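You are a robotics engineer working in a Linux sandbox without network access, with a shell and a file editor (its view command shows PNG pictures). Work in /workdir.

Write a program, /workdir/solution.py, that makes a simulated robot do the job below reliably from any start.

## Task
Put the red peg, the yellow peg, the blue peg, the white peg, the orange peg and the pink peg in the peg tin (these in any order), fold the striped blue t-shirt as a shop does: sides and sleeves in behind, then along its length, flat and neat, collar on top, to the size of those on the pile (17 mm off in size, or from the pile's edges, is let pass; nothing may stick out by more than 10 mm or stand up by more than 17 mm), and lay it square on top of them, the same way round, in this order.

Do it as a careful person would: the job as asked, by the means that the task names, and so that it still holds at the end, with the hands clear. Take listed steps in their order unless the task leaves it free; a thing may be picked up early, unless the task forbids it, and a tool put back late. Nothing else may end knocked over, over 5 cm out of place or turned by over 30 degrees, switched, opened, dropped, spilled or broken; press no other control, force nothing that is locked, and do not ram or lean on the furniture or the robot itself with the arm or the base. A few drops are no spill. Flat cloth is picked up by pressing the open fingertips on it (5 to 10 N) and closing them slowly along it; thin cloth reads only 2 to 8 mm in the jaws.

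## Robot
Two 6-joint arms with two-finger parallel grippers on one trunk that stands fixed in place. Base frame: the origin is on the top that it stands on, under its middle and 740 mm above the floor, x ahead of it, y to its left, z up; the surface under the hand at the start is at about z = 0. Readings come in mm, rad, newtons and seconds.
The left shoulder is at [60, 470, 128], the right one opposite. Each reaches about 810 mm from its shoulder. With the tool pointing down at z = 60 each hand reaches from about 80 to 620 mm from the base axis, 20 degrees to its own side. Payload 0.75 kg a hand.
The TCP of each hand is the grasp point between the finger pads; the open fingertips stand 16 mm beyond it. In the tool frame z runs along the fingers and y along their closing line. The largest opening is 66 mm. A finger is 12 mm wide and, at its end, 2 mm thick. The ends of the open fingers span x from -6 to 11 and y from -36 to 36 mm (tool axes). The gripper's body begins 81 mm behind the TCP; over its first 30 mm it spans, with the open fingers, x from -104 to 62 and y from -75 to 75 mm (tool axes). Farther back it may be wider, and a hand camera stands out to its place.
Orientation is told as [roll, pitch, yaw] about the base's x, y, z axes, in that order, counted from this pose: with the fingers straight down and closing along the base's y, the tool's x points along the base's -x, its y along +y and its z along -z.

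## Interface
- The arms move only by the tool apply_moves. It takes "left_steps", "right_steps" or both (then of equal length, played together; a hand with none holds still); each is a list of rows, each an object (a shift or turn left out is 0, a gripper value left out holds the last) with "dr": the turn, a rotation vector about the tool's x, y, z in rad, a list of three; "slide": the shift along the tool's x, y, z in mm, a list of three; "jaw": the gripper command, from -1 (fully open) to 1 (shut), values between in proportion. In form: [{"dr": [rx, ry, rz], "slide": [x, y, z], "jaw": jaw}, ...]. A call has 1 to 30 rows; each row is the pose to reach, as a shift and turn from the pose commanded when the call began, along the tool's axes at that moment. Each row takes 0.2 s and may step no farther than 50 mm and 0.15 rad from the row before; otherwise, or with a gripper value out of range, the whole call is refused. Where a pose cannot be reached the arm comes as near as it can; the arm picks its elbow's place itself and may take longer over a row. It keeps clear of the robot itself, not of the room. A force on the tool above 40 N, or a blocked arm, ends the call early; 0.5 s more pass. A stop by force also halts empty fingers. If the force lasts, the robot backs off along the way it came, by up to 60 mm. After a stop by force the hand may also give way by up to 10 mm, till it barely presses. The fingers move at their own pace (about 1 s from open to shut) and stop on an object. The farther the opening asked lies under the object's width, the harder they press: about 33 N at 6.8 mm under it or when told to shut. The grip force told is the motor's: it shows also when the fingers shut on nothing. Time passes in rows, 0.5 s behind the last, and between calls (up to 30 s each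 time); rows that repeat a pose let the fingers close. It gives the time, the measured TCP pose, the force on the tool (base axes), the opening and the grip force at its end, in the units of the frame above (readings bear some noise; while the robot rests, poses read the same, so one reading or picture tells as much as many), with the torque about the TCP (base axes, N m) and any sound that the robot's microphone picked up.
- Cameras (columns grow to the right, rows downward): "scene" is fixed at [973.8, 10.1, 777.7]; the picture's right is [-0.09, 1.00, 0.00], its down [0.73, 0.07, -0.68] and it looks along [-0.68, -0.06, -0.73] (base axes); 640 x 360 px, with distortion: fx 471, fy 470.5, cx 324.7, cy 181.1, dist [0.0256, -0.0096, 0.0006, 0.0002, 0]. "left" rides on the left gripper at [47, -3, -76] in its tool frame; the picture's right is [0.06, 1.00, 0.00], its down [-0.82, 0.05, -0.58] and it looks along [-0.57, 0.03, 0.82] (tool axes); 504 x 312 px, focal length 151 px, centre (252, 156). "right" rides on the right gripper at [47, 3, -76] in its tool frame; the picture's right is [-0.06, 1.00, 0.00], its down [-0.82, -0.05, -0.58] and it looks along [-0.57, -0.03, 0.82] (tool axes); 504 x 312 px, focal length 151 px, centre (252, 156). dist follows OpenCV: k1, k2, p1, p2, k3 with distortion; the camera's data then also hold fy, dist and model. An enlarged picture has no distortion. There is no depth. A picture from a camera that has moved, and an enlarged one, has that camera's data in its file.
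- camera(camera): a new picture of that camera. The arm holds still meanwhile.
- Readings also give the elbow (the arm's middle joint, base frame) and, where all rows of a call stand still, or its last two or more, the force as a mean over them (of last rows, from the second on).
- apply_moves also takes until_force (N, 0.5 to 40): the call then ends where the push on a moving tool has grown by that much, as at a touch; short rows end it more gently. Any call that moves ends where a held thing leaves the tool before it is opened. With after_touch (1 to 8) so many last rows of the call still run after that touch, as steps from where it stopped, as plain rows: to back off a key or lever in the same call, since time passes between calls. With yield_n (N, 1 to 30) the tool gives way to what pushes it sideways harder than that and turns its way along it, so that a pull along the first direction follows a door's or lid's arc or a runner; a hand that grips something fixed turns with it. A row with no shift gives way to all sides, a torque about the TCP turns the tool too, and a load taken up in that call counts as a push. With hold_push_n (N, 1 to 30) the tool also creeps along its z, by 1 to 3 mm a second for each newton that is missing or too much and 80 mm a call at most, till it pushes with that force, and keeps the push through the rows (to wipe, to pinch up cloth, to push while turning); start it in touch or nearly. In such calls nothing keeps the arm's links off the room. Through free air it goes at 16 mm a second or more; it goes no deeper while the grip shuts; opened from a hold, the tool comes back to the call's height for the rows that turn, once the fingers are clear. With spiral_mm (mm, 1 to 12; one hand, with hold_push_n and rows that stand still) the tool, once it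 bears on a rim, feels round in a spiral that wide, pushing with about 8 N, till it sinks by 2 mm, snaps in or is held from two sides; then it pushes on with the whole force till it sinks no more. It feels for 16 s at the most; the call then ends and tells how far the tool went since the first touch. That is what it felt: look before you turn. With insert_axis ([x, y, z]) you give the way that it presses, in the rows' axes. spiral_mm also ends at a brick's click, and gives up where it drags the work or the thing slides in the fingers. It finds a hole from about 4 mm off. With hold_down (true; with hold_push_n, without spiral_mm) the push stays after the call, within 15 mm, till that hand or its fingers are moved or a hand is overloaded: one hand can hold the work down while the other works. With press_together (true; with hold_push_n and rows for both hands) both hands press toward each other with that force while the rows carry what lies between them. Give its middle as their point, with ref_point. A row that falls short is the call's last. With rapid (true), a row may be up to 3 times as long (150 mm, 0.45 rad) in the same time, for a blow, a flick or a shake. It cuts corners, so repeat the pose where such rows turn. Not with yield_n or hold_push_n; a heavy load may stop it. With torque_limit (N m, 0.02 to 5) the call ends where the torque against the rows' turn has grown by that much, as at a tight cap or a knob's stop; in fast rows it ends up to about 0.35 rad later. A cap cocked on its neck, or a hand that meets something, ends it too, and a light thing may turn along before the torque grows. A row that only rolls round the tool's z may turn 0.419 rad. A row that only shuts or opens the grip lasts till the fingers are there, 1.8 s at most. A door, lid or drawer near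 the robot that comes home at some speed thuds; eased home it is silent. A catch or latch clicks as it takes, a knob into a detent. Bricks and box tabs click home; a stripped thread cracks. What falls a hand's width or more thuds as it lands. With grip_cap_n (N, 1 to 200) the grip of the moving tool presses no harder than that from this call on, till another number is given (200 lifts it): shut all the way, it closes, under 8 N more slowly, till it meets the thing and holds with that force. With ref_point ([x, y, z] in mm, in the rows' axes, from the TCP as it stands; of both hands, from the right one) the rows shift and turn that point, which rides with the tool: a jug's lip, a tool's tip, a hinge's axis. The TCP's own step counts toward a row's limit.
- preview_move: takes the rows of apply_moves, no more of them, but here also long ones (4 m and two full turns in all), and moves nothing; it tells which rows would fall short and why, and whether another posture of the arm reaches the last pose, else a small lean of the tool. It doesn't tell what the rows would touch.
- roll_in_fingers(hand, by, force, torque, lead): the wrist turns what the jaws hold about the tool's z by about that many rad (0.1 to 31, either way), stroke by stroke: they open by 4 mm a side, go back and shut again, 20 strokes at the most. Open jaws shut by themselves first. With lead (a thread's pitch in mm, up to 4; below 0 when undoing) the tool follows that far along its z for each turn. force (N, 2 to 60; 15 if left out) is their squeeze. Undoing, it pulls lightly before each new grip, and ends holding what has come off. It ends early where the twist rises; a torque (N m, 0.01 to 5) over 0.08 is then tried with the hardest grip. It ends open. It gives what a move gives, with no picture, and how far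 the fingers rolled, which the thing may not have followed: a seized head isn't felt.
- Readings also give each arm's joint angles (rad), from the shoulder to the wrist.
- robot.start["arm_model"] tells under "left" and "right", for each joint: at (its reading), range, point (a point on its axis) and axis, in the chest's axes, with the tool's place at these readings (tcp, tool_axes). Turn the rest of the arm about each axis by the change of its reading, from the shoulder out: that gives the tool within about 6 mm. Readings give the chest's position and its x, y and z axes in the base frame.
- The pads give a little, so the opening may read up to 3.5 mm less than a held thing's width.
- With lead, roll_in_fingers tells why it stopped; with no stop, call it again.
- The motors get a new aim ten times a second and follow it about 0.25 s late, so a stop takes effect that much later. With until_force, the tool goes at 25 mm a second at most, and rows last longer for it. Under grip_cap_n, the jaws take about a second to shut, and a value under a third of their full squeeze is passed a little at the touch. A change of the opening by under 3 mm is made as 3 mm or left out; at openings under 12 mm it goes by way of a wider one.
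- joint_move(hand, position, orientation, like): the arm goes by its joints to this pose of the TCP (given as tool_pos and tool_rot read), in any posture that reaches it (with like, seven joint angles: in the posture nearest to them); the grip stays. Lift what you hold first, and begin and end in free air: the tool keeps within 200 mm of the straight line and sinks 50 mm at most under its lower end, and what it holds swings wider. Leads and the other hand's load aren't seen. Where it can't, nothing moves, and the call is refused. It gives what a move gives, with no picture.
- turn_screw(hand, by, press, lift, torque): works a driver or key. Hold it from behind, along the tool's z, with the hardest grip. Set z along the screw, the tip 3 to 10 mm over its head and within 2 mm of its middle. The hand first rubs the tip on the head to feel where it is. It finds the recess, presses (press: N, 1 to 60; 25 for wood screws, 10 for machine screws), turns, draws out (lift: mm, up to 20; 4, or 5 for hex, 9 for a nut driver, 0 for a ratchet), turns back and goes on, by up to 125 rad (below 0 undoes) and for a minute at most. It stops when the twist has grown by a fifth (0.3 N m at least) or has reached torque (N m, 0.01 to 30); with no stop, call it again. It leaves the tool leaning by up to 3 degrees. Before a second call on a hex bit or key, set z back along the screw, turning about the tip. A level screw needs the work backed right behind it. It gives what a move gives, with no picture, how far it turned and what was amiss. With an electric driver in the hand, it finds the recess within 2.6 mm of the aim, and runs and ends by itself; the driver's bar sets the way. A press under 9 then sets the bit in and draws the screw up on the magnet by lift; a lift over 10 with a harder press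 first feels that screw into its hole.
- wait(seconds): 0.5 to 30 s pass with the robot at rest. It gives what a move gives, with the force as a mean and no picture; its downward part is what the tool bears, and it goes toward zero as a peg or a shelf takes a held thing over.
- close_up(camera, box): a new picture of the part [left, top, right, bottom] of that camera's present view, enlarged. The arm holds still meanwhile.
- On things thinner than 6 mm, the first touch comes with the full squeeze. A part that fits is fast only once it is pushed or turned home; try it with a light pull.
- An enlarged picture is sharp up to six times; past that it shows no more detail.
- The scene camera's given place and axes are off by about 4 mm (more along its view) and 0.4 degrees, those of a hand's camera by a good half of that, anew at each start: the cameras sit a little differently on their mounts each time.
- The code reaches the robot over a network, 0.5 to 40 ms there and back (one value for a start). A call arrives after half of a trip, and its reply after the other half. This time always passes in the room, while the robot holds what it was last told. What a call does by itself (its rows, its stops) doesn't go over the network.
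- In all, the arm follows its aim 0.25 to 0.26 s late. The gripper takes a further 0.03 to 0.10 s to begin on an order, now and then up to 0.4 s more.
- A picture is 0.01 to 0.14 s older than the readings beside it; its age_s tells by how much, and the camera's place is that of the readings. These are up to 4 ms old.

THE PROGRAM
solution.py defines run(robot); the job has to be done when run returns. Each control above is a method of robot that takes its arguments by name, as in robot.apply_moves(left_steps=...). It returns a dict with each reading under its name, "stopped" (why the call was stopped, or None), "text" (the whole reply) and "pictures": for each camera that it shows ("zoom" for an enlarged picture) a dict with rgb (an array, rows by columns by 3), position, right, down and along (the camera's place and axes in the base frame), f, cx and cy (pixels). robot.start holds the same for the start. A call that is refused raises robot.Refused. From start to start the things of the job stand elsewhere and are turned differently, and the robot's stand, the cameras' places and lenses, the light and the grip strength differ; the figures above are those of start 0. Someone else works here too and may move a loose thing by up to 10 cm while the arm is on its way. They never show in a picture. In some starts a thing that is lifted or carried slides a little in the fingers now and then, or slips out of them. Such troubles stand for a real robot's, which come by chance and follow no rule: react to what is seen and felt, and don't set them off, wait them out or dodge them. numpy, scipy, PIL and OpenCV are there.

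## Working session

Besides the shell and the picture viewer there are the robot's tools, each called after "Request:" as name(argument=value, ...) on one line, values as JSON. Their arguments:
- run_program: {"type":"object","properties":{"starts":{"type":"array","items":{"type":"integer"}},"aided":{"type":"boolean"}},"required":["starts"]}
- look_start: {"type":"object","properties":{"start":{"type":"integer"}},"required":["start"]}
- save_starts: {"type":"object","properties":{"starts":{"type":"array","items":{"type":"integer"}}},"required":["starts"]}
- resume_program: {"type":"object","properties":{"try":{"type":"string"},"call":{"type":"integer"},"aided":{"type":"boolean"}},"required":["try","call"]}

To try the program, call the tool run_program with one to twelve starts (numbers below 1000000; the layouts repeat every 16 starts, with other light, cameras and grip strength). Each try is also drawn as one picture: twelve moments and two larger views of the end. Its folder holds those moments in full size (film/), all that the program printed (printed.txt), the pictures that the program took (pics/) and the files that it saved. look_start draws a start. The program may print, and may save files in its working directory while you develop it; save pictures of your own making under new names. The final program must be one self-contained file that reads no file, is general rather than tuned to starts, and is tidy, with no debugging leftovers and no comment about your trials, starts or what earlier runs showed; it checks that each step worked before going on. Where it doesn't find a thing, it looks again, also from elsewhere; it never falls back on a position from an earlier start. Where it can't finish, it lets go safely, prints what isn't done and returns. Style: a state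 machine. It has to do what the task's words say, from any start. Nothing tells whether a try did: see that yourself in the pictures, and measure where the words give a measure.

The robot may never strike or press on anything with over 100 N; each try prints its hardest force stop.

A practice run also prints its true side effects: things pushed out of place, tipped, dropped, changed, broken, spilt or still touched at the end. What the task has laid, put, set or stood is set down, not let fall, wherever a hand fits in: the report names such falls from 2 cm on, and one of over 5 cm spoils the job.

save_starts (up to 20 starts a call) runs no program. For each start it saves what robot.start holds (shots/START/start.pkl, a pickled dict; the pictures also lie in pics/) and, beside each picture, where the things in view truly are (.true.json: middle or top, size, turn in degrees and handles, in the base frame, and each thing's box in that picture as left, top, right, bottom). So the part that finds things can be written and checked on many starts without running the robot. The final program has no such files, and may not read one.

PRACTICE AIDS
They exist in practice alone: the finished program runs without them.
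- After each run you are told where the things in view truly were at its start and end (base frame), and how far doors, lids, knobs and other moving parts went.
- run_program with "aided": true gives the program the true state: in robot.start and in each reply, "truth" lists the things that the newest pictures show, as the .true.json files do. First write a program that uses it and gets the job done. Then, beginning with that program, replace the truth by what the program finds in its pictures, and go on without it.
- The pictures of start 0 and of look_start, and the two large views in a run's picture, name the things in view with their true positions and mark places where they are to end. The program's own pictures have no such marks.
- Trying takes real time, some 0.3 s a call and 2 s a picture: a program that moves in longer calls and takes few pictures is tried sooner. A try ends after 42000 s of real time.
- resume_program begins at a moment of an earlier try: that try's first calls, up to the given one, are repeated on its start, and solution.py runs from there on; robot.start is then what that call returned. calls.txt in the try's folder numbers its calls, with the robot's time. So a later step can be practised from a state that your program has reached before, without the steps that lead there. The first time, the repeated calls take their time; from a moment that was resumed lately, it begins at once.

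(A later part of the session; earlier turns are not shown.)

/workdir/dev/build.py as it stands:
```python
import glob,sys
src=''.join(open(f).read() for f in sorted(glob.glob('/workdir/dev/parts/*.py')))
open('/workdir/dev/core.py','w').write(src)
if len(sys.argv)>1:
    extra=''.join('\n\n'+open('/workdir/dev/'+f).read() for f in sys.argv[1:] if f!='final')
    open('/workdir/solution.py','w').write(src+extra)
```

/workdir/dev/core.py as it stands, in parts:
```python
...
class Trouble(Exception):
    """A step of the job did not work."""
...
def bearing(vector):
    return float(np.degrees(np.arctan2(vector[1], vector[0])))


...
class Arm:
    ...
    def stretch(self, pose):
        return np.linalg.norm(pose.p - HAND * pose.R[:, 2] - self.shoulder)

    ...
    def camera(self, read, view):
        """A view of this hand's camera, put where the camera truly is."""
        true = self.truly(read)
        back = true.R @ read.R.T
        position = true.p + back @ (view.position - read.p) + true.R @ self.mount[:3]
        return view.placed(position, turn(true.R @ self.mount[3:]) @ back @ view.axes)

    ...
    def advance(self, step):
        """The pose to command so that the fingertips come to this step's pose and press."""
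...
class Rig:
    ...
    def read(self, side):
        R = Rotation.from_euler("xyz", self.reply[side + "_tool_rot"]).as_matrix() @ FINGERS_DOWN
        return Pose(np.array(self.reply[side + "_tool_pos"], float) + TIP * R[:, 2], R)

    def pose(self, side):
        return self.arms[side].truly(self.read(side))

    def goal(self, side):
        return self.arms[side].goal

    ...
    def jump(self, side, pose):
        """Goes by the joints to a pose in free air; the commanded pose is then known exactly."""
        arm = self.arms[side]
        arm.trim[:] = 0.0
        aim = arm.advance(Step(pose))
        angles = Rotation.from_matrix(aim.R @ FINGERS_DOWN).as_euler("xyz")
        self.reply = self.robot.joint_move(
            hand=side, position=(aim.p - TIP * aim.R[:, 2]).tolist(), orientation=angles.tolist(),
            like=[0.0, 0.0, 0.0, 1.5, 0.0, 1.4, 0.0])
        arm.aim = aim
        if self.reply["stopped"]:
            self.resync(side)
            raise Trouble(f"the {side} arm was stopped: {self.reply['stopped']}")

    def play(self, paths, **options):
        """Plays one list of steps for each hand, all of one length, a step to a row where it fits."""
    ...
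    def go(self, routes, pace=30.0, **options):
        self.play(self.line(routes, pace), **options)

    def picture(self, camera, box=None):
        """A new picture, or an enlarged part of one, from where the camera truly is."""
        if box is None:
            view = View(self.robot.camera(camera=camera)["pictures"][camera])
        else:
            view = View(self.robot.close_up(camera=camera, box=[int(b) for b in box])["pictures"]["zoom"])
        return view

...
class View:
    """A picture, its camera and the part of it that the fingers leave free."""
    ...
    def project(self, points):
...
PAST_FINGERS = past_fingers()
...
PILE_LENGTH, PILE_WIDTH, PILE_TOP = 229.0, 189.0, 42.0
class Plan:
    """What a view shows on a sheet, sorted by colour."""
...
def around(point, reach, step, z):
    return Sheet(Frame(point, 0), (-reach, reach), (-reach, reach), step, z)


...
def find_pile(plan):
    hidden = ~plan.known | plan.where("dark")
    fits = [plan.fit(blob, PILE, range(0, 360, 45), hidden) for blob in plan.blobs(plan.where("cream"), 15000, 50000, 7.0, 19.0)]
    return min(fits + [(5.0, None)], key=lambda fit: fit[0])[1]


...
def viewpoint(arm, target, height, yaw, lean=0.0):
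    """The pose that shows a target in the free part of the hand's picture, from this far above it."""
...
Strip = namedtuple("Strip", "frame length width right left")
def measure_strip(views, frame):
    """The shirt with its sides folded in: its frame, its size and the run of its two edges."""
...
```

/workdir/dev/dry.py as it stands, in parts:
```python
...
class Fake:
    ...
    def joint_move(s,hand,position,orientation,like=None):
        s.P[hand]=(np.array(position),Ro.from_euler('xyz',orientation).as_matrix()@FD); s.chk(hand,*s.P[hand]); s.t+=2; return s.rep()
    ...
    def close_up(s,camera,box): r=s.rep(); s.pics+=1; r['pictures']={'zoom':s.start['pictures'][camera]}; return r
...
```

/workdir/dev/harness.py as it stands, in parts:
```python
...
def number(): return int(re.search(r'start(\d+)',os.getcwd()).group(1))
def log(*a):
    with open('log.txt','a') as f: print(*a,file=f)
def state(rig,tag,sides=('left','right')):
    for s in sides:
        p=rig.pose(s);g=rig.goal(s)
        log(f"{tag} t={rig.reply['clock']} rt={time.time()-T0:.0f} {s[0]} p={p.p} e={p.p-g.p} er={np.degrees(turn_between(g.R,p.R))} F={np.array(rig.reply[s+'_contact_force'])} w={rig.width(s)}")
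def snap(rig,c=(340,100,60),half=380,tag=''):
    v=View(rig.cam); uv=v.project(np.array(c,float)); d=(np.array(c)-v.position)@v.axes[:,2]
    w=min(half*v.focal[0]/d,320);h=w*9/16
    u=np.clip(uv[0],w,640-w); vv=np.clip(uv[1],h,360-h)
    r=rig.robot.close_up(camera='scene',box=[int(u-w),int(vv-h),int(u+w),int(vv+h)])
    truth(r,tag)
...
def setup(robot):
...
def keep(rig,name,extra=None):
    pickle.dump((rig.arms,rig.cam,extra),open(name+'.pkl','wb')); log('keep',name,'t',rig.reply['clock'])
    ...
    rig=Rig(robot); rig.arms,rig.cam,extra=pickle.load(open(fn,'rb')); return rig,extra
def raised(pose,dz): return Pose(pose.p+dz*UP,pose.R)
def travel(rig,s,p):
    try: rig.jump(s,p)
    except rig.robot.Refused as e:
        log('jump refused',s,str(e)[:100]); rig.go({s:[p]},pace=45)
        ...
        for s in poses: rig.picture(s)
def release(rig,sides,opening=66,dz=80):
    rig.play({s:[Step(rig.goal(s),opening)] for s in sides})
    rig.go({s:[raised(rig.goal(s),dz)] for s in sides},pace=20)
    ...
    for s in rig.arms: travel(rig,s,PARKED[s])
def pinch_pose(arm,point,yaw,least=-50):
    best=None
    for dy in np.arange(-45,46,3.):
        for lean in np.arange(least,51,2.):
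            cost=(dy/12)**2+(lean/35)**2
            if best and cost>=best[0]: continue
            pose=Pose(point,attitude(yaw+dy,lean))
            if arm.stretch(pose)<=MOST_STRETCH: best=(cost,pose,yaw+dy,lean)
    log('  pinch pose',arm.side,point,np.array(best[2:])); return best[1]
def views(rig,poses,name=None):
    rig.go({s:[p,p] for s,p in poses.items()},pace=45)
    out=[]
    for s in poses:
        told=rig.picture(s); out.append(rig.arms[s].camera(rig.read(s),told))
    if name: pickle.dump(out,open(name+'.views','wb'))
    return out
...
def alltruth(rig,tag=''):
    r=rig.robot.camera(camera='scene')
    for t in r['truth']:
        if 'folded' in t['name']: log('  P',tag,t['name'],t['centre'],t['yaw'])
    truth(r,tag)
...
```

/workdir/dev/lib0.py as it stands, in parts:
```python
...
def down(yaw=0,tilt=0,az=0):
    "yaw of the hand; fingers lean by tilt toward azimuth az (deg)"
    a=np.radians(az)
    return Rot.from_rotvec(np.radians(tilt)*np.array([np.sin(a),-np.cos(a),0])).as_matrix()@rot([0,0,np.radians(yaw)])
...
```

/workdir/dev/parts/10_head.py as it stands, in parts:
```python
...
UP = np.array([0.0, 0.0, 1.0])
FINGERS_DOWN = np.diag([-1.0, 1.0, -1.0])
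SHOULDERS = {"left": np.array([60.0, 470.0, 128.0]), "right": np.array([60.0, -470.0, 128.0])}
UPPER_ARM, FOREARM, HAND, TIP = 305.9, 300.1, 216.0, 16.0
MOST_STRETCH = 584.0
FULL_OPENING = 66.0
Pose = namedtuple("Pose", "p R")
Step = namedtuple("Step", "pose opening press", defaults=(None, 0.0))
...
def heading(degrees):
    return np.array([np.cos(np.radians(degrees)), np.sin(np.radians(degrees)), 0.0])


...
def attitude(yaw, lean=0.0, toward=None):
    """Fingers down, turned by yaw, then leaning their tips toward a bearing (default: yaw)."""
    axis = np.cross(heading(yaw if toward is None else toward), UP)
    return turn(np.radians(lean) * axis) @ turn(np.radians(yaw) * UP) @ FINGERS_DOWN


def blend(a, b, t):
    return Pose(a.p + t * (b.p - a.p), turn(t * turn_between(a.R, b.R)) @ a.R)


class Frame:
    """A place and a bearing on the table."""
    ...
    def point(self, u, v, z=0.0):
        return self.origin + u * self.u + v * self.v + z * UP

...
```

```bash
cd /workdir/dev; cat > parts/55_pile.py <<'EOF'


# ---------------------------------------------------------------- sliding the pile

# Only the left hand reaches the pile and it takes two to lay the shirt on it, so the pile is pushed
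# nearer and then back. Ahead of the two fingertips it runs like a cart. Points are complex numbers here.
Stroke = namedtuple("Stroke", "way length curvature")
TIGHTEST_CURVE, GYRATION, RUN_UP, PUSH_HEIGHT = 1 / 280, 100.0, 28.0, 10.5
MOST_LEAN, SAFE_LEAN = 48.0, 32.0
PILE_CORNERS = np.array([1 + 1j, 1 - 1j, -1 - 1j, -1 + 1j]).real * PILE_LENGTH / 2 + np.array([1j, -1j, -1j, 1j]) * PILE_WIDTH / 2


def flat(point):
    return complex(point[0], point[1])


def course(centre, facing, stroke, count):
    """The pile's centres and facings along a stroke; the fingertips' places and headings, with a run-up."""
    run = np.linspace(0, stroke.length, count)
    bend, way = run * stroke.curvature, np.exp(1j * np.radians(stroke.way))
    centres = centre + facing * way * run * np.sinc(bend / (2 * np.pi)) * np.exp(0.5j * bend)
    facings = facing * np.exp(1j * bend)
    behind = (PILE_WIDTH if stroke.way % 180 else PILE_LENGTH) / 2 + 4.0
    tips = centres - facings * way * (behind + 1j * GYRATION ** 2 * stroke.curvature)
    return centres, facings, np.r_[tips[0] - RUN_UP * facing * way, tips], np.r_[facing, facings] * way


def wrist_spans(tips, aheads, lean):
    """How far the left wrist is from its shoulder's axis, and from its shoulder, while it pushes."""
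    shoulder = SHOULDERS["left"]
    out = np.abs(tips - HAND * np.sin(np.radians(lean)) * aheads - flat(shoulder))
    return out, np.hypot(out, PUSH_HEIGHT + HAND * np.cos(np.radians(lean)) - shoulder[2])


def plan_strokes(pile, goal, slack, kerb, loaded):
    """The strokes that bring the pile to a goal, give or take a slack (x, y, yaw), left of y = kerb."""
    base = flat(SHOULDERS["left"])

    def faults(x, ways):
        centre, facing, found = flat(pile.origin), flat(pile.u), []
        for way, length, curve in zip(ways, x[::2], x[1::2]):
            centres, facings, tips, aheads = course(centre, facing, Stroke(way, length, curve * TIGHTEST_CURVE), 5)
            out, span = wrist_spans(tips, aheads, 0.0 if way == 180 and not loaded else SAFE_LEAN)
            corners = (centres[1:, None] + facings[1:, None] * PILE_CORNERS).ravel()
            excess = np.r_[span - MOST_STRETCH + 4, 185 - out, 140 - np.abs(tips - 100 * aheads - base) + 50,
                           125 - np.abs(corners - base), kerb - corners.imag]
            found += [np.maximum(excess, 0) / 4, [0.7 * curve, length / 400]]
            centre, facing = centres[-1], facings[-1]
        miss = centre - flat(goal.origin)
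        return np.concatenate(found + [np.array([miss.real, miss.imag, np.angle(facing / flat(goal.u), True)]) / slack])

    side = 90 if goal.origin[1] > pile.origin[1] else -90
    plans = [(np.sum(faults([], ()) ** 2), [])]
    for along in (0, 180):
        for ways in ((side,), (along,), (side, side), (side, along), (along, side), (side, along, side),
                     (along, side, along), (along, side, side), (side, side, along)):
            fit = least_squares(faults, [100.0, 0.0] * len(ways), x_scale=[100.0, 1.0] * len(ways), args=(ways,),
                                bounds=([10.0, -1.0] * len(ways), [450.0, 1.0] * len(ways)), max_nfev=30)
            plans.append((2 * fit.cost + 1.5 * len(ways), [Stroke(way, length, curve * TIGHTEST_CURVE)
                                                           for way, length, curve in zip(ways, fit.x[::2], fit.x[1::2])]))
    return min(plans, key=lambda plan: plan[0])[1]


def push_pile(rig, pile, stroke):
    """Pushes the lowest shirt of the pile through a stroke; gives where the pile should then be."""
    centres, facings, tips, aheads = course(flat(pile.origin), flat(pile.u), stroke, int(stroke.length / 16) + 2)
    lean = next((lean for lean in np.arange(MOST_LEAN, 0, -2.0)
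                 if wrist_spans(tips, aheads, lean)[1].max() < MOST_STRETCH), 0.0)
    height = 7.0 + (PUSH_HEIGHT - 7.0) * lean / MOST_LEAN
    poses = [Pose(np.array([tip.real, tip.imag, height]), attitude(np.angle(ahead, True), lean))
             for tip, ahead in zip(tips, aheads)]
    clear = Pose(poses[-1].p - 0.7 * RUN_UP * heading(np.angle(aheads[-1], True)) + 4 * UP, poses[-1].R)
    rig.travel("left", raised(poses[0], 130))
    rig.go({"left": [Step(raised(poses[0], 40), FULL_OPENING), raised(poses[0], 3), blend(*poses[:2], 0.5)]
            + poses[1:] + [clear, raised(clear, 130)]}, pace=30)
    return Frame((centres[-1].real, centres[-1].imag), np.angle(facings[-1], True))
EOF
python3 - <<'EOF'
import re
p='parts/55_pile.py'; s=open(p).read()
s=s.replace("PILE_CORNERS = np.array([1 + 1j, 1 - 1j, -1 - 1j, -1 + 1j]).real * PILE_LENGTH / 2 + np.array([1j, -1j, -1j, 1j]) * PILE_WIDTH / 2","PILE_CORNERS = np.array([complex(u * PILE_LENGTH, v * PILE_WIDTH) / 2 for u in (-1, 1) for v in (-1, 1)])")
s=s.replace("140 - np.abs(tips - 100 * aheads - base) + 50","190 - np.abs(tips - 100 * aheads - base)")
open(p,'w').write(s)
p='parts/10_head.py'; s=open(p).read()
s=s.replace('''def blend(a, b, t):''','''def raised(pose, by):
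    return Pose(pose.p + by * UP, pose.R)


def blend(a, b, t):''')
open(p,'w').write(s)
p='parts/20_arm.py'; s=open(p).read()
i=s.index('    def picture(self, camera')
s=s[:i]+'''    def travel(self, side, pose):
        """Goes to a pose in free air: by the joints, or else up, across and down."""
        try:
            self.jump(side, pose)
        except self.robot.Refused:
            here = self.goal(side)
            self.go({side: [raised(end, max(0.0, 190.0 - end.p[2])) for end in (here, pose)] + [pose]}, pace=45)

    def picture(self, camera, box=None):
        """A new picture, or an enlarged part of one, with the camera's place as it is told."""
        if box is None:
            return View(self.robot.camera(camera=camera)["pictures"][camera],
                        PAST_FINGERS if camera in self.arms else None)
        return View(self.robot.close_up(camera=camera, box=[int(b) for b in box])["pictures"]["zoom"])

    def look(self, side, box=None):
        """A new picture of a hand's camera, from where that truly is."""
        return self.arms[side].camera(self.read(side), self.picture(side, box))
'''
s=s.replace('''        arm = self.arms[side]
        arm.trim[:] = 0.0
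        aim = arm.advance(Step(pose))
        angles = Rotation.from_matrix(aim.R @ FINGERS_DOWN).as_euler("xyz")
        self.reply = self.robot.joint_move(
            hand=side, position=(aim.p - TIP * aim.R[:, 2]).tolist(), orientation=angles.tolist(),
            like=[0.0, 0.0, 0.0, 1.5, 0.0, 1.4, 0.0])
        arm.aim = aim
''','''        arm = self.arms[side]
        arm.trim[:] = 0.0
        before, aim = arm.goal, arm.advance(Step(pose))
        angles = Rotation.from_matrix(aim.R @ FINGERS_DOWN).as_euler("xyz")
        try:
            self.reply = self.robot.joint_move(
                hand=side, position=(aim.p - TIP * aim.R[:, 2]).tolist(), orientation=angles.tolist(),
                like=[0.0, 0.0, 0.0, 1.5, 0.0, 1.4, 0.0])
        except self.robot.Refused:
            arm.goal = before
            raise
        arm.aim = aim
''')
open(p,'w').write(s)
s=open('harness.py').read()
s=s.replace("def raised(pose,dz): return Pose(pose.p+dz*UP,pose.R)\n","")
open('harness.py','w').write(s)
EOF
python3 build.py; cat > t2.py <<'EOF'
from core import *
import time
H=[(391,589,-7),(316,586,30),(396,592,19),(387,627,31),(362,616,11),(351,577,-27),(388,586,-24),(480,472,7),(370,608,20),(419,562,33),(408,571,8),(309,608,-6),(354,540,16),(423,569,18),(449,590,2),(307,586,-11)]
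def sim(p,g,slack,kerb,loaded):
    out=[]
    for _ in range(6):
        pl=plan_strokes(p,g,slack,kerb,loaded)
        if not pl: break
        s=pl[0]; c,f,t,a=course(flat(p.origin),flat(p.u),s,8); p=Frame((c[-1].real,c[-1].imag),np.angle(f[-1],True))
        lean=next((l for l in np.arange(48,0,-2.) if wrist_spans(t,a,l)[1].max()<584),0)
        out.append(f'{s.way}:{s.length:.0f}/{np.degrees(s.curvature*s.length):.0f}L{lean:.0f}>({p.origin[0]:.0f},{p.origin[1]:.0f},{p.yaw:.0f})')
    return p,' '.join(out)
for i,h in enumerate(H):
    t0=time.time(); home=Frame(h,h[2]); Q=Frame((300,270),0)
    p,a=sim(home,Q,(10,6,4),160,False); e,b=sim(p,home,(8,8,5),-1e3,True)
    print(i,h,a,'\n      ',b,'miss',np.linalg.norm(e.origin-home.origin).round(),round(e.yaw-home.yaw),f'{time.time()-t0:.1f}s')
EOF
python3 t2.py
```

```text
0 (391, 589, -7) -90:320/7L48>(371,270,-0) 180:71/0L22>(300,270,0) 
       0:71/-0L48>(371,270,-0) 90:320/-7L48>(391,589,-7) miss 0.0 0 2.8s
1 (316, 586, 30) -90:330/-28L48>(406,272,2) 180:106/-2L12>(300,270,0) 
       0:106/2L48>(406,272,2) 90:330/28L34>(316,586,30) miss 0.0 0 2.6s
2 (396, 592, 19) -90:328/-19L48>(449,270,-0) 180:148/1L0>(300,270,0) 
       0:134/-6L48>(434,264,-6) 90:333/24L32>(396,592,19) miss 0.0 0 2.2s
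3 (387, 627, 31) 180:119/-19L16>(277,584,12) -90:316/-14L48>(304,270,-2) 
       0:132/-1L48>(436,264,-3) 90:145/1L32>(443,409,-2) 90:228/33L48>(387,627,31) miss 0.0 0 2.7s
4 (362, 616, 11) 180:76/-6L28>(286,605,5) -90:336/-6L48>(301,270,-0) 
       0:95/0L48>(395,270,0) 90:348/11L42>(362,616,11) miss 0.0 0 2.8s
5 (351, 577, -27) -90:193/25L48>(302,392,-2) -90:122/2L48>(300,270,0) 
       90:123/-3L48>(303,393,-3) 90:192/-24L48>(351,577,-27) miss 0.0 0 3.0s
6 (388, 586, -24) -90:139/3L48>(335,457,-21) -90:191/21L48>(300,270,-0) 
       90:191/-21L48>(335,457,-21) 90:139/-3L48>(388,586,-24) miss 0.0 0 2.8s
7 (480, 472, 7) 180:182/-6L2>(298,459,1) -90:189/-1L48>(300,270,-0) 
       0:164/-9L48>(463,257,-9) 90:61/-2L34>(474,317,-11) 90:156/18L48>(480,472,7) miss 0.0 0 3.4s
8 (370, 608, 20) -90:343/-18L48>(435,272,2) 180:135/-2L4>(300,270,0) 
       0:125/-2L48>(425,269,-2) 90:346/21L32>(370,608,20) miss 0.0 0 2.8s
9 (419, 562, 33) 180:134/-28L14>(293,518,5) -90:248/-7L48>(303,270,-1) 
       0:150/-4L48>(452,261,-6) 90:91/-3L32>(463,352,-9) 90:220/41L48>(419,562,33) miss 0.0 0 3.4s
10 (408, 571, 8) 180:118/-4L18>(291,558,4) -90:289/-5L48>(301,270,-0) 
       0:126/-0L48>(427,269,-1) 90:303/8L32>(408,571,8) miss 0.0 0 3.1s
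11 (309, 608, -6) -90:339/8L48>(298,270,2) 
       90:338/-9L48>(310,608,-6) miss 1.0 0 2.0s
12 (354, 540, 16) -90:272/-14L48>(396,271,2) 180:95/-2L16>(300,270,0) 
       0:95/1L48>(395,271,2) 90:272/14L40>(354,540,16) miss 0.0 0 3.1s
13 (423, 569, 18) 180:133/-14L14>(292,544,4) -90:274/-4L48>(301,270,-0) 
       0:142/-8L48>(442,259,-9) 90:313/25L32>(422,569,16) miss 1.0 -2 3.0s
14 (449, 590, 2) 180:154/-0L6>(296,585,2) -90:315/-2L48>(300,270,-0) 
       0:141/-5L48>(441,264,-5) 90:326/7L32>(449,590,2) miss 0.0 0 3.1s
15 (307, 586, -11) 0:43/-7L48>(349,575,-18) -90:310/18L48>(300,270,-0) 
       90:313/-11L48>(330,581,-11) 180:23/-0L48>(307,586,-11) miss 0.0 0 3.4s
```

```bash
cd /workdir/dev; cat > parts/65_fold.py <<'EOF'


# ---------------------------------------------------------------- folding

SIDE_GRIPS = {"right": -403.0, "left": -22.0}       # where along the shirt each hand lifts its right fold
STRIP_WIDTHS = {"right": 160.0, "left": 172.0}      # the folds open a little when the strip is lifted again
MIDDLE_GRIP, EDGE_MARGIN = -213.0, 22.0
PINCH_PRESS = 7.0


def pinch_pose(arm, point, yaw):
    """The most upright pose within reach that pinches across this bearing."""
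    options = sorted(((spin / 12) ** 2 + (lean / 35) ** 2, spin, lean)
                     for spin in np.arange(-45.0, 46.0, 3.0) for lean in np.arange(-50.0, 51.0, 2.0))
    for _, spin, lean in options:
        pose = Pose(point, attitude(yaw + spin, lean))
        if arm.stretch(pose) <= MOST_STRETCH:
            return pose
    raise Trouble(f"the shirt is out of the {arm.side} hand's reach")


def pinch(rig, poses, opening):
    """Presses the open fingertips on the cloth and closes them along it."""
    rig.go({side: [Step(raised(pose, 70), opening)] for side, pose in poses.items()}, pace=45)
    rig.go({side: [raised(pose, 12)] * 2 for side, pose in poses.items()}, pace=20)
    for side, pose in poses.items():
        rig.arms[side].trim[:2] += 0.8 * (pose.p - rig.pose(side).p)[:2]
    rig.play({side: [Step(raised(pose, 5))] + [Step(pose, None, PINCH_PRESS * share) for share in (0, 0.5, 1, 1)]
              for side, pose in poses.items()})
    rig.play({side: [Step(pose, opening * (0.8 - 0.2 * i), PINCH_PRESS + i % 2 - 0.5) for i in range(5)]
              + [Step(pose, None, PINCH_PRESS / 2)] for side, pose in poses.items()})


def let_go(rig, sides, opening, rise=80.0):
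    rig.play({side: [Step(rig.goal(side), opening)] for side in sides})
    rig.go({side: [raised(rig.goal(side), rise)] for side in sides})


def lay_strip(rig, poses, place):
    """Lifts the shirt by its right fold and lays it down in a Z: left side, then the front over both sides."""
    attitudes, tension = {"right": attitude(place.yaw), "left": attitude(place.yaw, 44)}, {"right": -2.0, "left": 2.0}

    def route(side, way):
        width = STRIP_WIDTHS[side]
        short, fold = 180.0 - width, 17.0 - width / 2
        points = {"up": [(-95 - short, 280), (-115 - short, 362 - short / 2)] + [(-115 - short, 362 - short / 2)] * 2,
                  "over": [(v - short, z - short / 2) for v, z in ((-105, 338), (-60, 320), (-20, 285))]
                  + [(fold + width + 9, width + 4)],
                  "back": [(fold + 72, 75), (fold + 18, 22), (fold, 12)]}[way]
        return [Pose(place.point(SIDE_GRIPS[side] + tension[side], v, z), attitudes[side]) for v, z in points]

    rig.go({side: [raised(pose, 10), Pose(pose.p + tension[side] * place.u + 10 * place.v + 107 * UP, pose.R)]
            for side, pose in poses.items()})
    for way, pace in (("up", 30), ("over", 22), ("back", 22)):
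        rig.go({side: route(side, way) for side in poses}, pace=pace)


def middle_poses(frame, u, reach, z):
    """The hands either side of a frame's middle line, closing along it."""
    return {"right": Pose(frame.point(u, -reach, z), attitude(frame.yaw + 84, 48)),
            "left": Pose(frame.point(u, reach, z), attitude(frame.yaw - 90, 26))}


def lay_on_pile(rig, strip, reach, pile, end=95.0, drag=45.0, pause=0, pace=(30, 20)):
    """Lifts the strip by its middle and draws it down on the pile, so that the hem's half goes under."""
    start = end - 190.0 - drag
    up = [(strip, MIDDLE_GRIP, 20), (strip, MIDDLE_GRIP - 20, 130), (strip, MIDDLE_GRIP - 40, 240)]
    up += [(pile, start - 15, PILE_TOP + 235)] * (1 + pause)
    down = [(pile, u, PILE_TOP + z) for u, z in ((start + 15, 200), (end - 105 - 0.15 * drag, 115), (end - 25, 38), (end, 24))]
    for points, speed in zip((up, down), pace):
        waypoints = [middle_poses(frame, u, reach + 2.0, z) for frame, u, z in points]
        rig.go({side: [poses[side] for poses in waypoints] for side in rig.arms}, pace=speed)
EOF
python3 - <<'EOF'
s=open('harness.py').read()
i=s.index('def travel('); j=s.index('def release(')
s=s[:i]+"def travel(rig,s,p): rig.travel(s,p)\n"+s[j:]
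i=s.index('def pinch_pose('); j=s.index('def views(')
s=s[:i]+s[j:]
s+='''
DRY=os.getcwd().startswith('/tmp/tmp')
def zoomed(rig,side,frame,hu,hv,z):
    v=rig.look(side); q=v.project(np.array([frame.point(a,b,z) for a in(-hu,hu) for b in(-hv,hv)]))
    box=np.r_[np.maximum(q.min(0),0),np.minimum(q.max(0),(504,312))]
    return v if DRY else rig.look(side,box)
'''
open('harness.py','w').write(s)
EOF
python3 build.py
cat > ../solution.py <<'EOF'
import sys; sys.path.insert(0,'/workdir/dev')
from harness import *
import core
def see_pile(rig,guess,name,search=False):
    rig.travel('left',viewpoint(rig.arms['left'],guess.point(0,0,40),340,guess.yaw-90))
    v=rig.look('left'); f=guess if DRY else find_pile(Plan(v,around(guess.origin,260,2.0,33)))
    pickle.dump((v,f,guess),open(name+'.look','wb')); log(name,f and (f.origin,round(f.yaw,1)),'guess',guess.origin,round(guess.yaw,1))
    return f or guess
def inspect(rig,pile,name):
    rig.travel('left',viewpoint(rig.arms['left'],pile.point(0,0,60),320,pile.yaw-90))
    pickle.dump((zoomed(rig,'left',pile,150,130,60),pile),open(name+'.top','wb')); alltruth(rig,name)
@guarded
def run(robot):
    rig,shirt=setup(robot); k=number()//16; A=rig.arms; W=Frame((555,58),-1.5)
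    ws,wh,u,pause,pace=[(160,172,-213,0,(30,20)),(168,176,-213,0,(45,32)),(152,168,-213,0,(30,20)),(160,160,-220,2,(30,20)),(168,176,-208,0,(30,20)),(160,176,-213,0,(45,32))][k]
    core.STRIP_WIDTHS.update(right=ws,left=wh); core.MIDDLE_GRIP=u
    P={s:pinch_pose(A[s],shirt.point(U,6-STRIP_WIDTHS[s]/2,3),shirt.yaw) for s,U in SIDE_GRIPS.items()}
    rig.travel('left',Pose(np.array([450.,200,200]),attitude(0)))
    for s in P: rig.travel(s,raised(P[s],70))
    pinch(rig,P,40); state(rig,'shut'); lay_strip(rig,P,W); state(rig,'laid'); let_go(rig,P,40)
    vs=views(rig,{'left':viewpoint(A['left'],W.point(-220,30,9),290,-90,18),'right':viewpoint(A['right'],W.point(-220,-30,9),290,90,18)},'strip'); snap(rig)
    strip=measure_strip(vs,W) if not DRY else Strip(W,435,182,np.zeros(400),np.zeros(400))
    log('strip',strip.frame.origin,round(strip.frame.yaw,1),strip.length,strip.width,strip.right[::40],strip.left[::40]); keep(rig,'b',strip)
    pile=home=see_pile(rig,Frame((354,550),16),'home'); kerb=strip.frame.point(-220,strip.width/2)[1]+12; Q=Frame((300,kerb+105),0)
    for i in range(5):
        plan=plan_strokes(pile,Q,(12,8,5),kerb,False); log(plan)
        if not plan: break
        pile=see_pile(rig,push_pile(rig,pile,plan[0]),f'out{i}')
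    alltruth(rig,'near'); keep(rig,'c',(strip,pile))
    g=strip.width/2-EDGE_MARGIN; P=middle_poses(strip.frame,u,g,6)
    rig.travel('left',raised(P['left'],150))
    pinch(rig,P,50); state(rig,'shut'); lay_on_pile(rig,strip.frame,g,pile,pause=pause,pace=pace); state(rig,'laid')
    rig.play({s:[Step(rig.goal(s),50)] for s in A})
    rig.go({s:[middle_poses(pile,120,g,69)[s]] for s in A},pace=12); rig.go({s:[raised(rig.goal(s),90)] for s in A})
    rig.go({'right':[Pose(np.array([330.,-100,200]),attitude(60,20))]},pace=45)
    inspect(rig,pile,'packet'); snap(rig,pile.point(0,0,50),200); keep(rig,'d',pile)
    if k<3:
        for i in range(5):
            plan=plan_strokes(pile,home,(12,12,6),-1e3,True); log(plan)
            if not plan: break
            pile=push_pile(rig,pile,plan[0]); state(rig,'pushed',['left']); log('expect',pile.origin,pile.yaw); inspect(rig,pile,f'back{i}')
EOF
python3 dry.py 12 60; cat $(ls -dt /tmp/tmp*_start12 | head -1)/log.txt | cut -c1-200 | tail -22
```

```text
12 ok 55 calls 94 s 14 pics /tmp/tmpqjvpzz5o_start12
60 ok 44 calls 74 s 10 pics /tmp/tmpkjzxiipe_start60
shut t=58.6 rt=3 l p=[338.9 136.7  -8.5] e=[ -4.9   4.1 -14.5] er=[ 1.5  1.5 -0.5] F=[0 0 0] w=4.5
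shut t=58.6 rt=3 r p=[337.4 -10.4 -13.4] e=[ -2.9  -5.  -19.4] er=[-2.   1.2 -0.2] F=[0 0 0] w=4.5
laid t=66.8 rt=3 l p=[402.8 342.5  64.8] e=[ 7.8 -0.5 -1.2] er=[-0.1 -0.2  0.1] F=[0 0 0] w=4.5
laid t=66.8 rt=3 r p=[399.1 205.3  62.6] e=[ 3.9  4.3 -3.4] er=[ 0.1 -0.1 -0. ] F=[0 0 0] w=4.5
  P packet folded cream t-shirt [354.0, 540.0, 31.0] 106.0
  P packet folded red t-shirt [345.0, 529.0, 10.0] 104.0
  T packet top 8.0 open 1.0 own [[565, -67, 2], [566, 266, 2], [219, 352, 3], [219, -152, 3]] neck [131.0, 100.0, 2.0] 
  T  top 8.0 open 1.0 own [[565, -67, 2], [566, 266, 2], [219, 352, 3], [219, -152, 3]] neck [131.0, 100.0, 2.0] 
keep d t 74.0
[Stroke(way=0, length=np.float64(96.0248393991347), curvature=np.float64(0.0002563723494952796)), Stroke(way=90, length=np.float64(280.5183376418459), curvature=np.float64(0.0008930619703538156))]
pushed t=80.5 rt=4 l p=[257.4 264.6 149.6] e=[-0.7 -2.4  5.1] er=[-0.8 -0.1 -0.2] F=[0 0 0] w=66.0
expect [396.1 273.2   0. ] 1.4923655081137839
  P back0 folded cream t-shirt [354.0, 540.0, 31.0] 106.0
  P back0 folded red t-shirt [345.0, 529.0, 10.0] 104.0
  T back0 top 8.0 open 1.0 own [[565, -67, 2], [566, 266, 2], [219, 352, 3], [219, -152, 3]] neck [131.0, 100.0, 2.0] 
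[Stroke(way=90, length=np.float64(280.5183380330739), curvature=np.float64(0.0008930619734190175))]
pushed t=91.7 rt=5 l p=[396.1 436.4 149.6] e=[ 1.3 -2.1  5.7] er=[-0.5 -0.7 -0.4] F=[0 0 0] w=66.0
expect [353.9 549.7   0. ] 15.846119119805039
  P back1 folded cream t-shirt [354.0, 540.0, 31.0] 106.0
  P back1 folded red t-shirt [345.0, 529.0, 10.0] 104.0
  T back1 top 8.0 open 1.0 own [[565, -67, 2], [566, 266, 2], [219, 352, 3], [219, -152, 3]] neck [131.0, 100.0, 2.0] 
[]
```

Request:
run_program(starts=[12,28,44,60,76,92], aided=true)

```text
start 12: the program ran to its end; ended at 118 s after 66 calls; force stops 0; side effects: none; picture: runs/014_start12/film.png
truly, at the start (base frame, mm): peg middle [578.0, -381.0, 8.0], turned 97.0 degrees; tin top [244.0, -294.0, 4.0], turned 93.0 degrees; peg middle [569.0, -241.0, 8.0], turned -92.0 degrees; peg middle [377.0, -272.0, 8.0], turned 120.0 degrees; peg middle [512.0, -274.0, 8.0], turned 120.0 degrees; peg middle [462.0, -386.0, 8.0], turned -113.0 degrees; peg middle [406.0, -155.0, 8.0], turned 101.0 degrees; striped blue t-shirt middle [334.0, 100.0, 2.0], its own corners (two of the hem, then the upper outer ends) [[565.0, -67.0, 2.0], [566.0, 266.0, 2.0], [219.0, 352.0, 3.0], [219.0, -152.0, 3.0]], the middle of its top edge [131.0, 100.0, 2.0], 100% lying open; folded cream t-shirt middle [354.0, 540.0, 31.0], turned 106.0 degrees; peg tin middle [244.0, -294.0, 25.0], turned 93.0 degrees; folded red t-shirt middle [345.0, 529.0, 10.0], turned 104.0 degrees
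truly, at the end (base frame, mm): peg middle [578.0, -381.0, 8.0], turned 97.0 degrees; tin top [244.0, -294.0, 4.0], turned 93.0 degrees; peg middle [569.0, -241.0, 8.0], turned -92.0 degrees; peg middle [377.0, -272.0, 8.0], turned 120.0 degrees; peg middle [512.0, -274.0, 8.0], turned 120.0 degrees; peg middle [462.0, -386.0, 8.0], turned -113.0 degrees; peg middle [406.0, -155.0, 8.0], turned 101.0 degrees; striped blue t-shirt middle [359.0, 531.0, 55.0], its own corners (two of the hem, then the upper outer ends) [[285.0, 455.0, 47.0], [270.0, 530.0, 45.0], [305.0, 467.0, 54.0], [292.0, 574.0, 63.0]], the middle of its top edge [247.0, 497.0, 43.0], 28% lying open; folded cream t-shirt middle [343.0, 526.0, 31.0], turned 104.0 degrees; peg tin middle [244.0, -294.0, 25.0], turned 93.0 degrees; folded red t-shirt middle [338.0, 521.0, 10.0], turned 104.0 degrees

start 28: the program ran to its end; ended at 35 s after 21 calls; force stops 0; side effects: none; picture: runs/014_start28/film.png
truly, at the start (base frame, mm): peg middle [578.0, -381.0, 8.0], turned 97.0 degrees; tin top [244.0, -294.0, 4.0], turned 93.0 degrees; peg middle [569.0, -241.0, 8.0], turned -92.0 degrees; peg middle [377.0, -272.0, 8.0], turned 120.0 degrees; peg middle [512.0, -274.0, 8.0], turned 120.0 degrees; peg middle [462.0, -386.0, 8.0], turned -113.0 degrees; peg middle [406.0, -155.0, 8.0], turned 101.0 degrees; striped blue t-shirt middle [334.0, 100.0, 2.0], its own corners (two of the hem, then the upper outer ends) [[565.0, -67.0, 2.0], [566.0, 266.0, 2.0], [219.0, 352.0, 3.0], [219.0, -152.0, 3.0]], the middle of its top edge [131.0, 100.0, 2.0], 100% lying open; folded cream t-shirt middle [354.0, 540.0, 31.0], turned 106.0 degrees; folded red t-shirt middle [345.0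, 529.0, 10.0], turned 104.0 degrees; peg tin middle [244.0, -294.0, 25.0], turned 93.0 degrees
truly, at the end (base frame, mm): peg middle [578.0, -381.0, 8.0], turned 97.0 degrees; tin top [244.0, -294.0, 4.0], turned 93.0 degrees; peg middle [569.0, -241.0, 8.0], turned -92.0 degrees; peg middle [377.0, -272.0, 8.0], turned 120.0 degrees; peg middle [512.0, -274.0, 8.0], turned 120.0 degrees; peg middle [462.0, -386.0, 8.0], turned -113.0 degrees; peg middle [406.0, -155.0, 8.0], turned 101.0 degrees; striped blue t-shirt middle [329.0, 56.0, 7.0], its own corners (two of the hem, then the upper outer ends) [[557.0, 42.0, 2.0], [557.0, 58.0, 2.0], [219.0, -21.0, 1.0], [220.0, 131.0, 6.0]], the middle of its top edge [130.0, 60.0, 2.0], 47% lying open; folded cream t-shirt middle [354.0, 540.0, 31.0], turned 106.0 degrees; folded red t-shirt middle [345.0, 529.0, 10.0], turned 104.0 degrees; peg tin middle [244.0, -294.0, 25.0], turned 93.0 degrees
EXC Trouble('a hand fell short of its goal: clock: 35.0\nleft_tool_pos: [467.5, 576.2, 230.4]\nleft_tool_rot: [-0.016, -0.457, -2.366]\nleft_contact_force: [-18.2, -6.6, -11.1]\nleft_ft_torque: [0.46, -1.

start 44: the program ran to its end; ended at 126 s after 70 calls; force stops 0; side effects: none; picture: runs/014_start44/film.png
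truly, at the start (base frame, mm): peg middle [578.0, -381.0, 8.0], turned 97.0 degrees; tin top [244.0, -294.0, 4.0], turned 93.0 degrees; peg middle [569.0, -241.0, 8.0], turned -92.0 degrees; peg middle [377.0, -272.0, 8.0], turned 120.0 degrees; peg middle [512.0, -274.0, 8.0], turned 120.0 degrees; peg middle [462.0, -386.0, 8.0], turned -113.0 degrees; peg middle [406.0, -155.0, 8.0], turned 101.0 degrees; striped blue t-shirt middle [334.0, 100.0, 2.0], its own corners (two of the hem, then the upper outer ends) [[565.0, -67.0, 2.0], [566.0, 266.0, 2.0], [219.0, 352.0, 3.0], [219.0, -152.0, 3.0]], the middle of its top edge [131.0, 100.0, 2.0], 100% lying open; folded cream t-shirt middle [354.0, 540.0, 31.0], turned 106.0 degrees; folded red t-shirt middle [345.0, 529.0, 10.0], turned 104.0 degrees; peg tin middle [244.0, -294.0, 25.0], turned 93.0 degrees
truly, at the end (base frame, mm): peg middle [578.0, -381.0, 8.0], turned 97.0 degrees; tin top [244.0, -294.0, 4.0], turned 93.0 degrees; peg middle [569.0, -241.0, 8.0], turned -92.0 degrees; peg middle [377.0, -272.0, 8.0], turned 120.0 degrees; peg middle [512.0, -274.0, 8.0], turned 120.0 degrees; peg middle [462.0, -386.0, 8.0], turned -113.0 degrees; peg middle [406.0, -155.0, 8.0], turned 101.0 degrees; striped blue t-shirt middle [363.0, 539.0, 54.0], its own corners (two of the hem, then the upper outer ends) [[305.0, 467.0, 52.0], [283.0, 570.0, 50.0], [299.0, 482.0, 45.0], [278.0, 570.0, 56.0]], the middle of its top edge [245.0, 526.0, 43.0], 30% lying open; folded cream t-shirt middle [347.0, 530.0, 31.0], turned 104.0 degrees; peg tin middle [244.0, -294.0, 25.0], turned 93.0 degrees; folded red t-shirt middle [343.0, 523.0, 10.0], turned 103.0 degrees

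start 60: the program ran to its end; ended at 35 s after 21 calls; force stops 0; side effects: none; picture: runs/014_start60/film.png
truly, at the start (base frame, mm): peg middle [578.0, -381.0, 8.0], turned 97.0 degrees; tin top [244.0, -294.0, 4.0], turned 93.0 degrees; peg middle [569.0, -241.0, 8.0], turned -92.0 degrees; peg middle [377.0, -272.0, 8.0], turned 120.0 degrees; peg middle [512.0, -274.0, 8.0], turned 120.0 degrees; peg middle [462.0, -386.0, 8.0], turned -113.0 degrees; peg middle [406.0, -155.0, 8.0], turned 101.0 degrees; striped blue t-shirt middle [334.0, 100.0, 2.0], its own corners (two of the hem, then the upper outer ends) [[565.0, -67.0, 2.0], [566.0, 266.0, 2.0], [219.0, 352.0, 3.0], [219.0, -152.0, 3.0]], the middle of its top edge [131.0, 100.0, 2.0], 100% lying open; folded cream t-shirt middle [354.0, 540.0, 31.0], turned 106.0 degrees; folded red t-shirt middle [345.0, 529.0, 10.0], turned 104.0 degrees; peg tin middle [244.0, -294.0, 25.0], turned 93.0 degrees
truly, at the end (base frame, mm): peg middle [578.0, -381.0, 8.0], turned 97.0 degrees; tin top [244.0, -294.0, 4.0], turned 93.0 degrees; peg middle [569.0, -241.0, 8.0], turned -92.0 degrees; peg middle [377.0, -272.0, 8.0], turned 120.0 degrees; peg middle [512.0, -274.0, 8.0], turned 120.0 degrees; peg middle [462.0, -386.0, 8.0], turned -113.0 degrees; peg middle [406.0, -155.0, 8.0], turned 101.0 degrees; striped blue t-shirt middle [326.0, 55.0, 7.0], its own corners (two of the hem, then the upper outer ends) [[555.0, 58.0, 5.0], [544.0, 37.0, 1.0], [214.0, -29.0, 1.0], [218.0, 105.0, 5.0]], the middle of its top edge [128.0, 56.0, 2.0], 44% lying open; folded cream t-shirt middle [354.0, 540.0, 31.0], turned 106.0 degrees; folded red t-shirt middle [345.0, 529.0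, 10.0], turned 104.0 degrees; peg tin middle [244.0, -294.0, 25.0], turned 93.0 degrees
EXC Trouble('a hand fell short of its goal: clock: 35.4\nleft_tool_pos: [466.8, 577.5, 229.8]\nleft_tool_rot: [-0.017, -0.457, -2.372]\nleft_contact_force: [-19.9, -7.4, -12.5]\nleft_ft_torque: [0.47, -1.

start 76: the program ran to its end; ended at 100 s after 57 calls; force stops 0; side effects: wl pile was pushed out of place; picture: runs/014_start76/film.png
truly, at the start (base frame, mm): peg middle [578.0, -381.0, 8.0], turned 97.0 degrees; tin top [244.0, -294.0, 4.0], turned 93.0 degrees; peg middle [569.0, -241.0, 8.0], turned -92.0 degrees; peg middle [377.0, -272.0, 8.0], turned 120.0 degrees; peg middle [512.0, -274.0, 8.0], turned 120.0 degrees; peg middle [462.0, -386.0, 8.0], turned -113.0 degrees; peg middle [406.0, -155.0, 8.0], turned 101.0 degrees; striped blue t-shirt middle [334.0, 100.0, 2.0], its own corners (two of the hem, then the upper outer ends) [[565.0, -67.0, 2.0], [566.0, 266.0, 2.0], [219.0, 352.0, 3.0], [219.0, -152.0, 3.0]], the middle of its top edge [131.0, 100.0, 2.0], 100% lying open; peg tin middle [244.0, -294.0, 25.0], turned 93.0 degrees
truly, at the end (base frame, mm): peg middle [578.0, -381.0, 8.0], turned 97.0 degrees; tin top [244.0, -294.0, 4.0], turned 93.0 degrees; peg middle [569.0, -241.0, 8.0], turned -92.0 degrees; peg middle [377.0, -272.0, 8.0], turned 120.0 degrees; peg middle [512.0, -274.0, 8.0], turned 120.0 degrees; peg middle [462.0, -386.0, 8.0], turned -113.0 degrees; peg middle [406.0, -155.0, 8.0], turned 101.0 degrees; striped blue t-shirt middle [336.0, 273.0, 54.0], its own corners (two of the hem, then the upper outer ends) [[272.0, 224.0, 47.0], [257.0, 292.0, 46.0], [258.0, 232.0, 43.0], [262.0,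 314.0, 59.0]], the middle of its top edge [214.0, 271.0, 43.0], 30% lying open; folded cream t-shirt middle [315.0, 270.0, 31.0], turned 90.0 degrees; peg tin middle [244.0, -294.0, 25.0], turned 93.0 degrees; folded red t-shirt middle [310.0, 267.0, 10.0], turned 90.0 degrees

start 92: the program ran to its end; ended at 97 s after 57 calls; force stops 0; side effects: wl pile was pushed out of place; picture: runs/014_start92/film.png
truly, at the start (base frame, mm): peg middle [578.0, -381.0, 8.0], turned 97.0 degrees; tin top [244.0, -294.0, 4.0], turned 93.0 degrees; peg middle [569.0, -241.0, 8.0], turned -92.0 degrees; peg middle [377.0, -272.0, 8.0], turned 120.0 degrees; peg middle [512.0, -274.0, 8.0], turned 120.0 degrees; peg middle [462.0, -386.0, 8.0], turned -113.0 degrees; peg middle [406.0, -155.0, 8.0], turned 101.0 degrees; striped blue t-shirt middle [334.0, 100.0, 2.0], its own corners (two of the hem, then the upper outer ends) [[565.0, -67.0, 2.0], [566.0, 266.0, 2.0], [219.0, 352.0, 3.0], [219.0, -152.0, 3.0]], the middle of its top edge [131.0, 100.0, 2.0], 100% lying open; folded cream t-shirt middle [354.0, 540.0, 31.0], turned 106.0 degrees; folded red t-shirt middle [345.0, 529.0, 10.0], turned 104.0 degrees; peg tin middle [244.0, -294.0, 25.0], turned 93.0 degrees
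truly, at the end (base frame, mm): peg middle [578.0, -381.0, 8.0], turned 97.0 degrees; tin top [244.0, -294.0, 4.0], turned 93.0 degrees; peg middle [569.0, -241.0, 8.0], turned -92.0 degrees; peg middle [377.0, -272.0, 8.0], turned 120.0 degrees; peg middle [512.0, -274.0, 8.0], turned 120.0 degrees; peg middle [462.0, -386.0, 8.0], turned -113.0 degrees; peg middle [406.0, -155.0, 8.0], turned 101.0 degrees; striped blue t-shirt middle [340.0, 272.0, 54.0], its own corners (two of the hem, then the upper outer ends) [[248.0, 237.0, 47.0], [250.0, 307.0, 47.0], [275.0, 236.0, 54.0], [263.0, 295.0, 53.0]], the middle of its top edge [225.0, 270.0, 43.0], 29% lying open; folded cream t-shirt middle [315.0, 270.0, 31.0], turned 91.0 degrees; peg tin middle [244.0, -294.0, 25.0], turned 93.0 degrees; folded red t-shirt middle [311.0, 268.0, 10.0], turned 90.0 degrees
```

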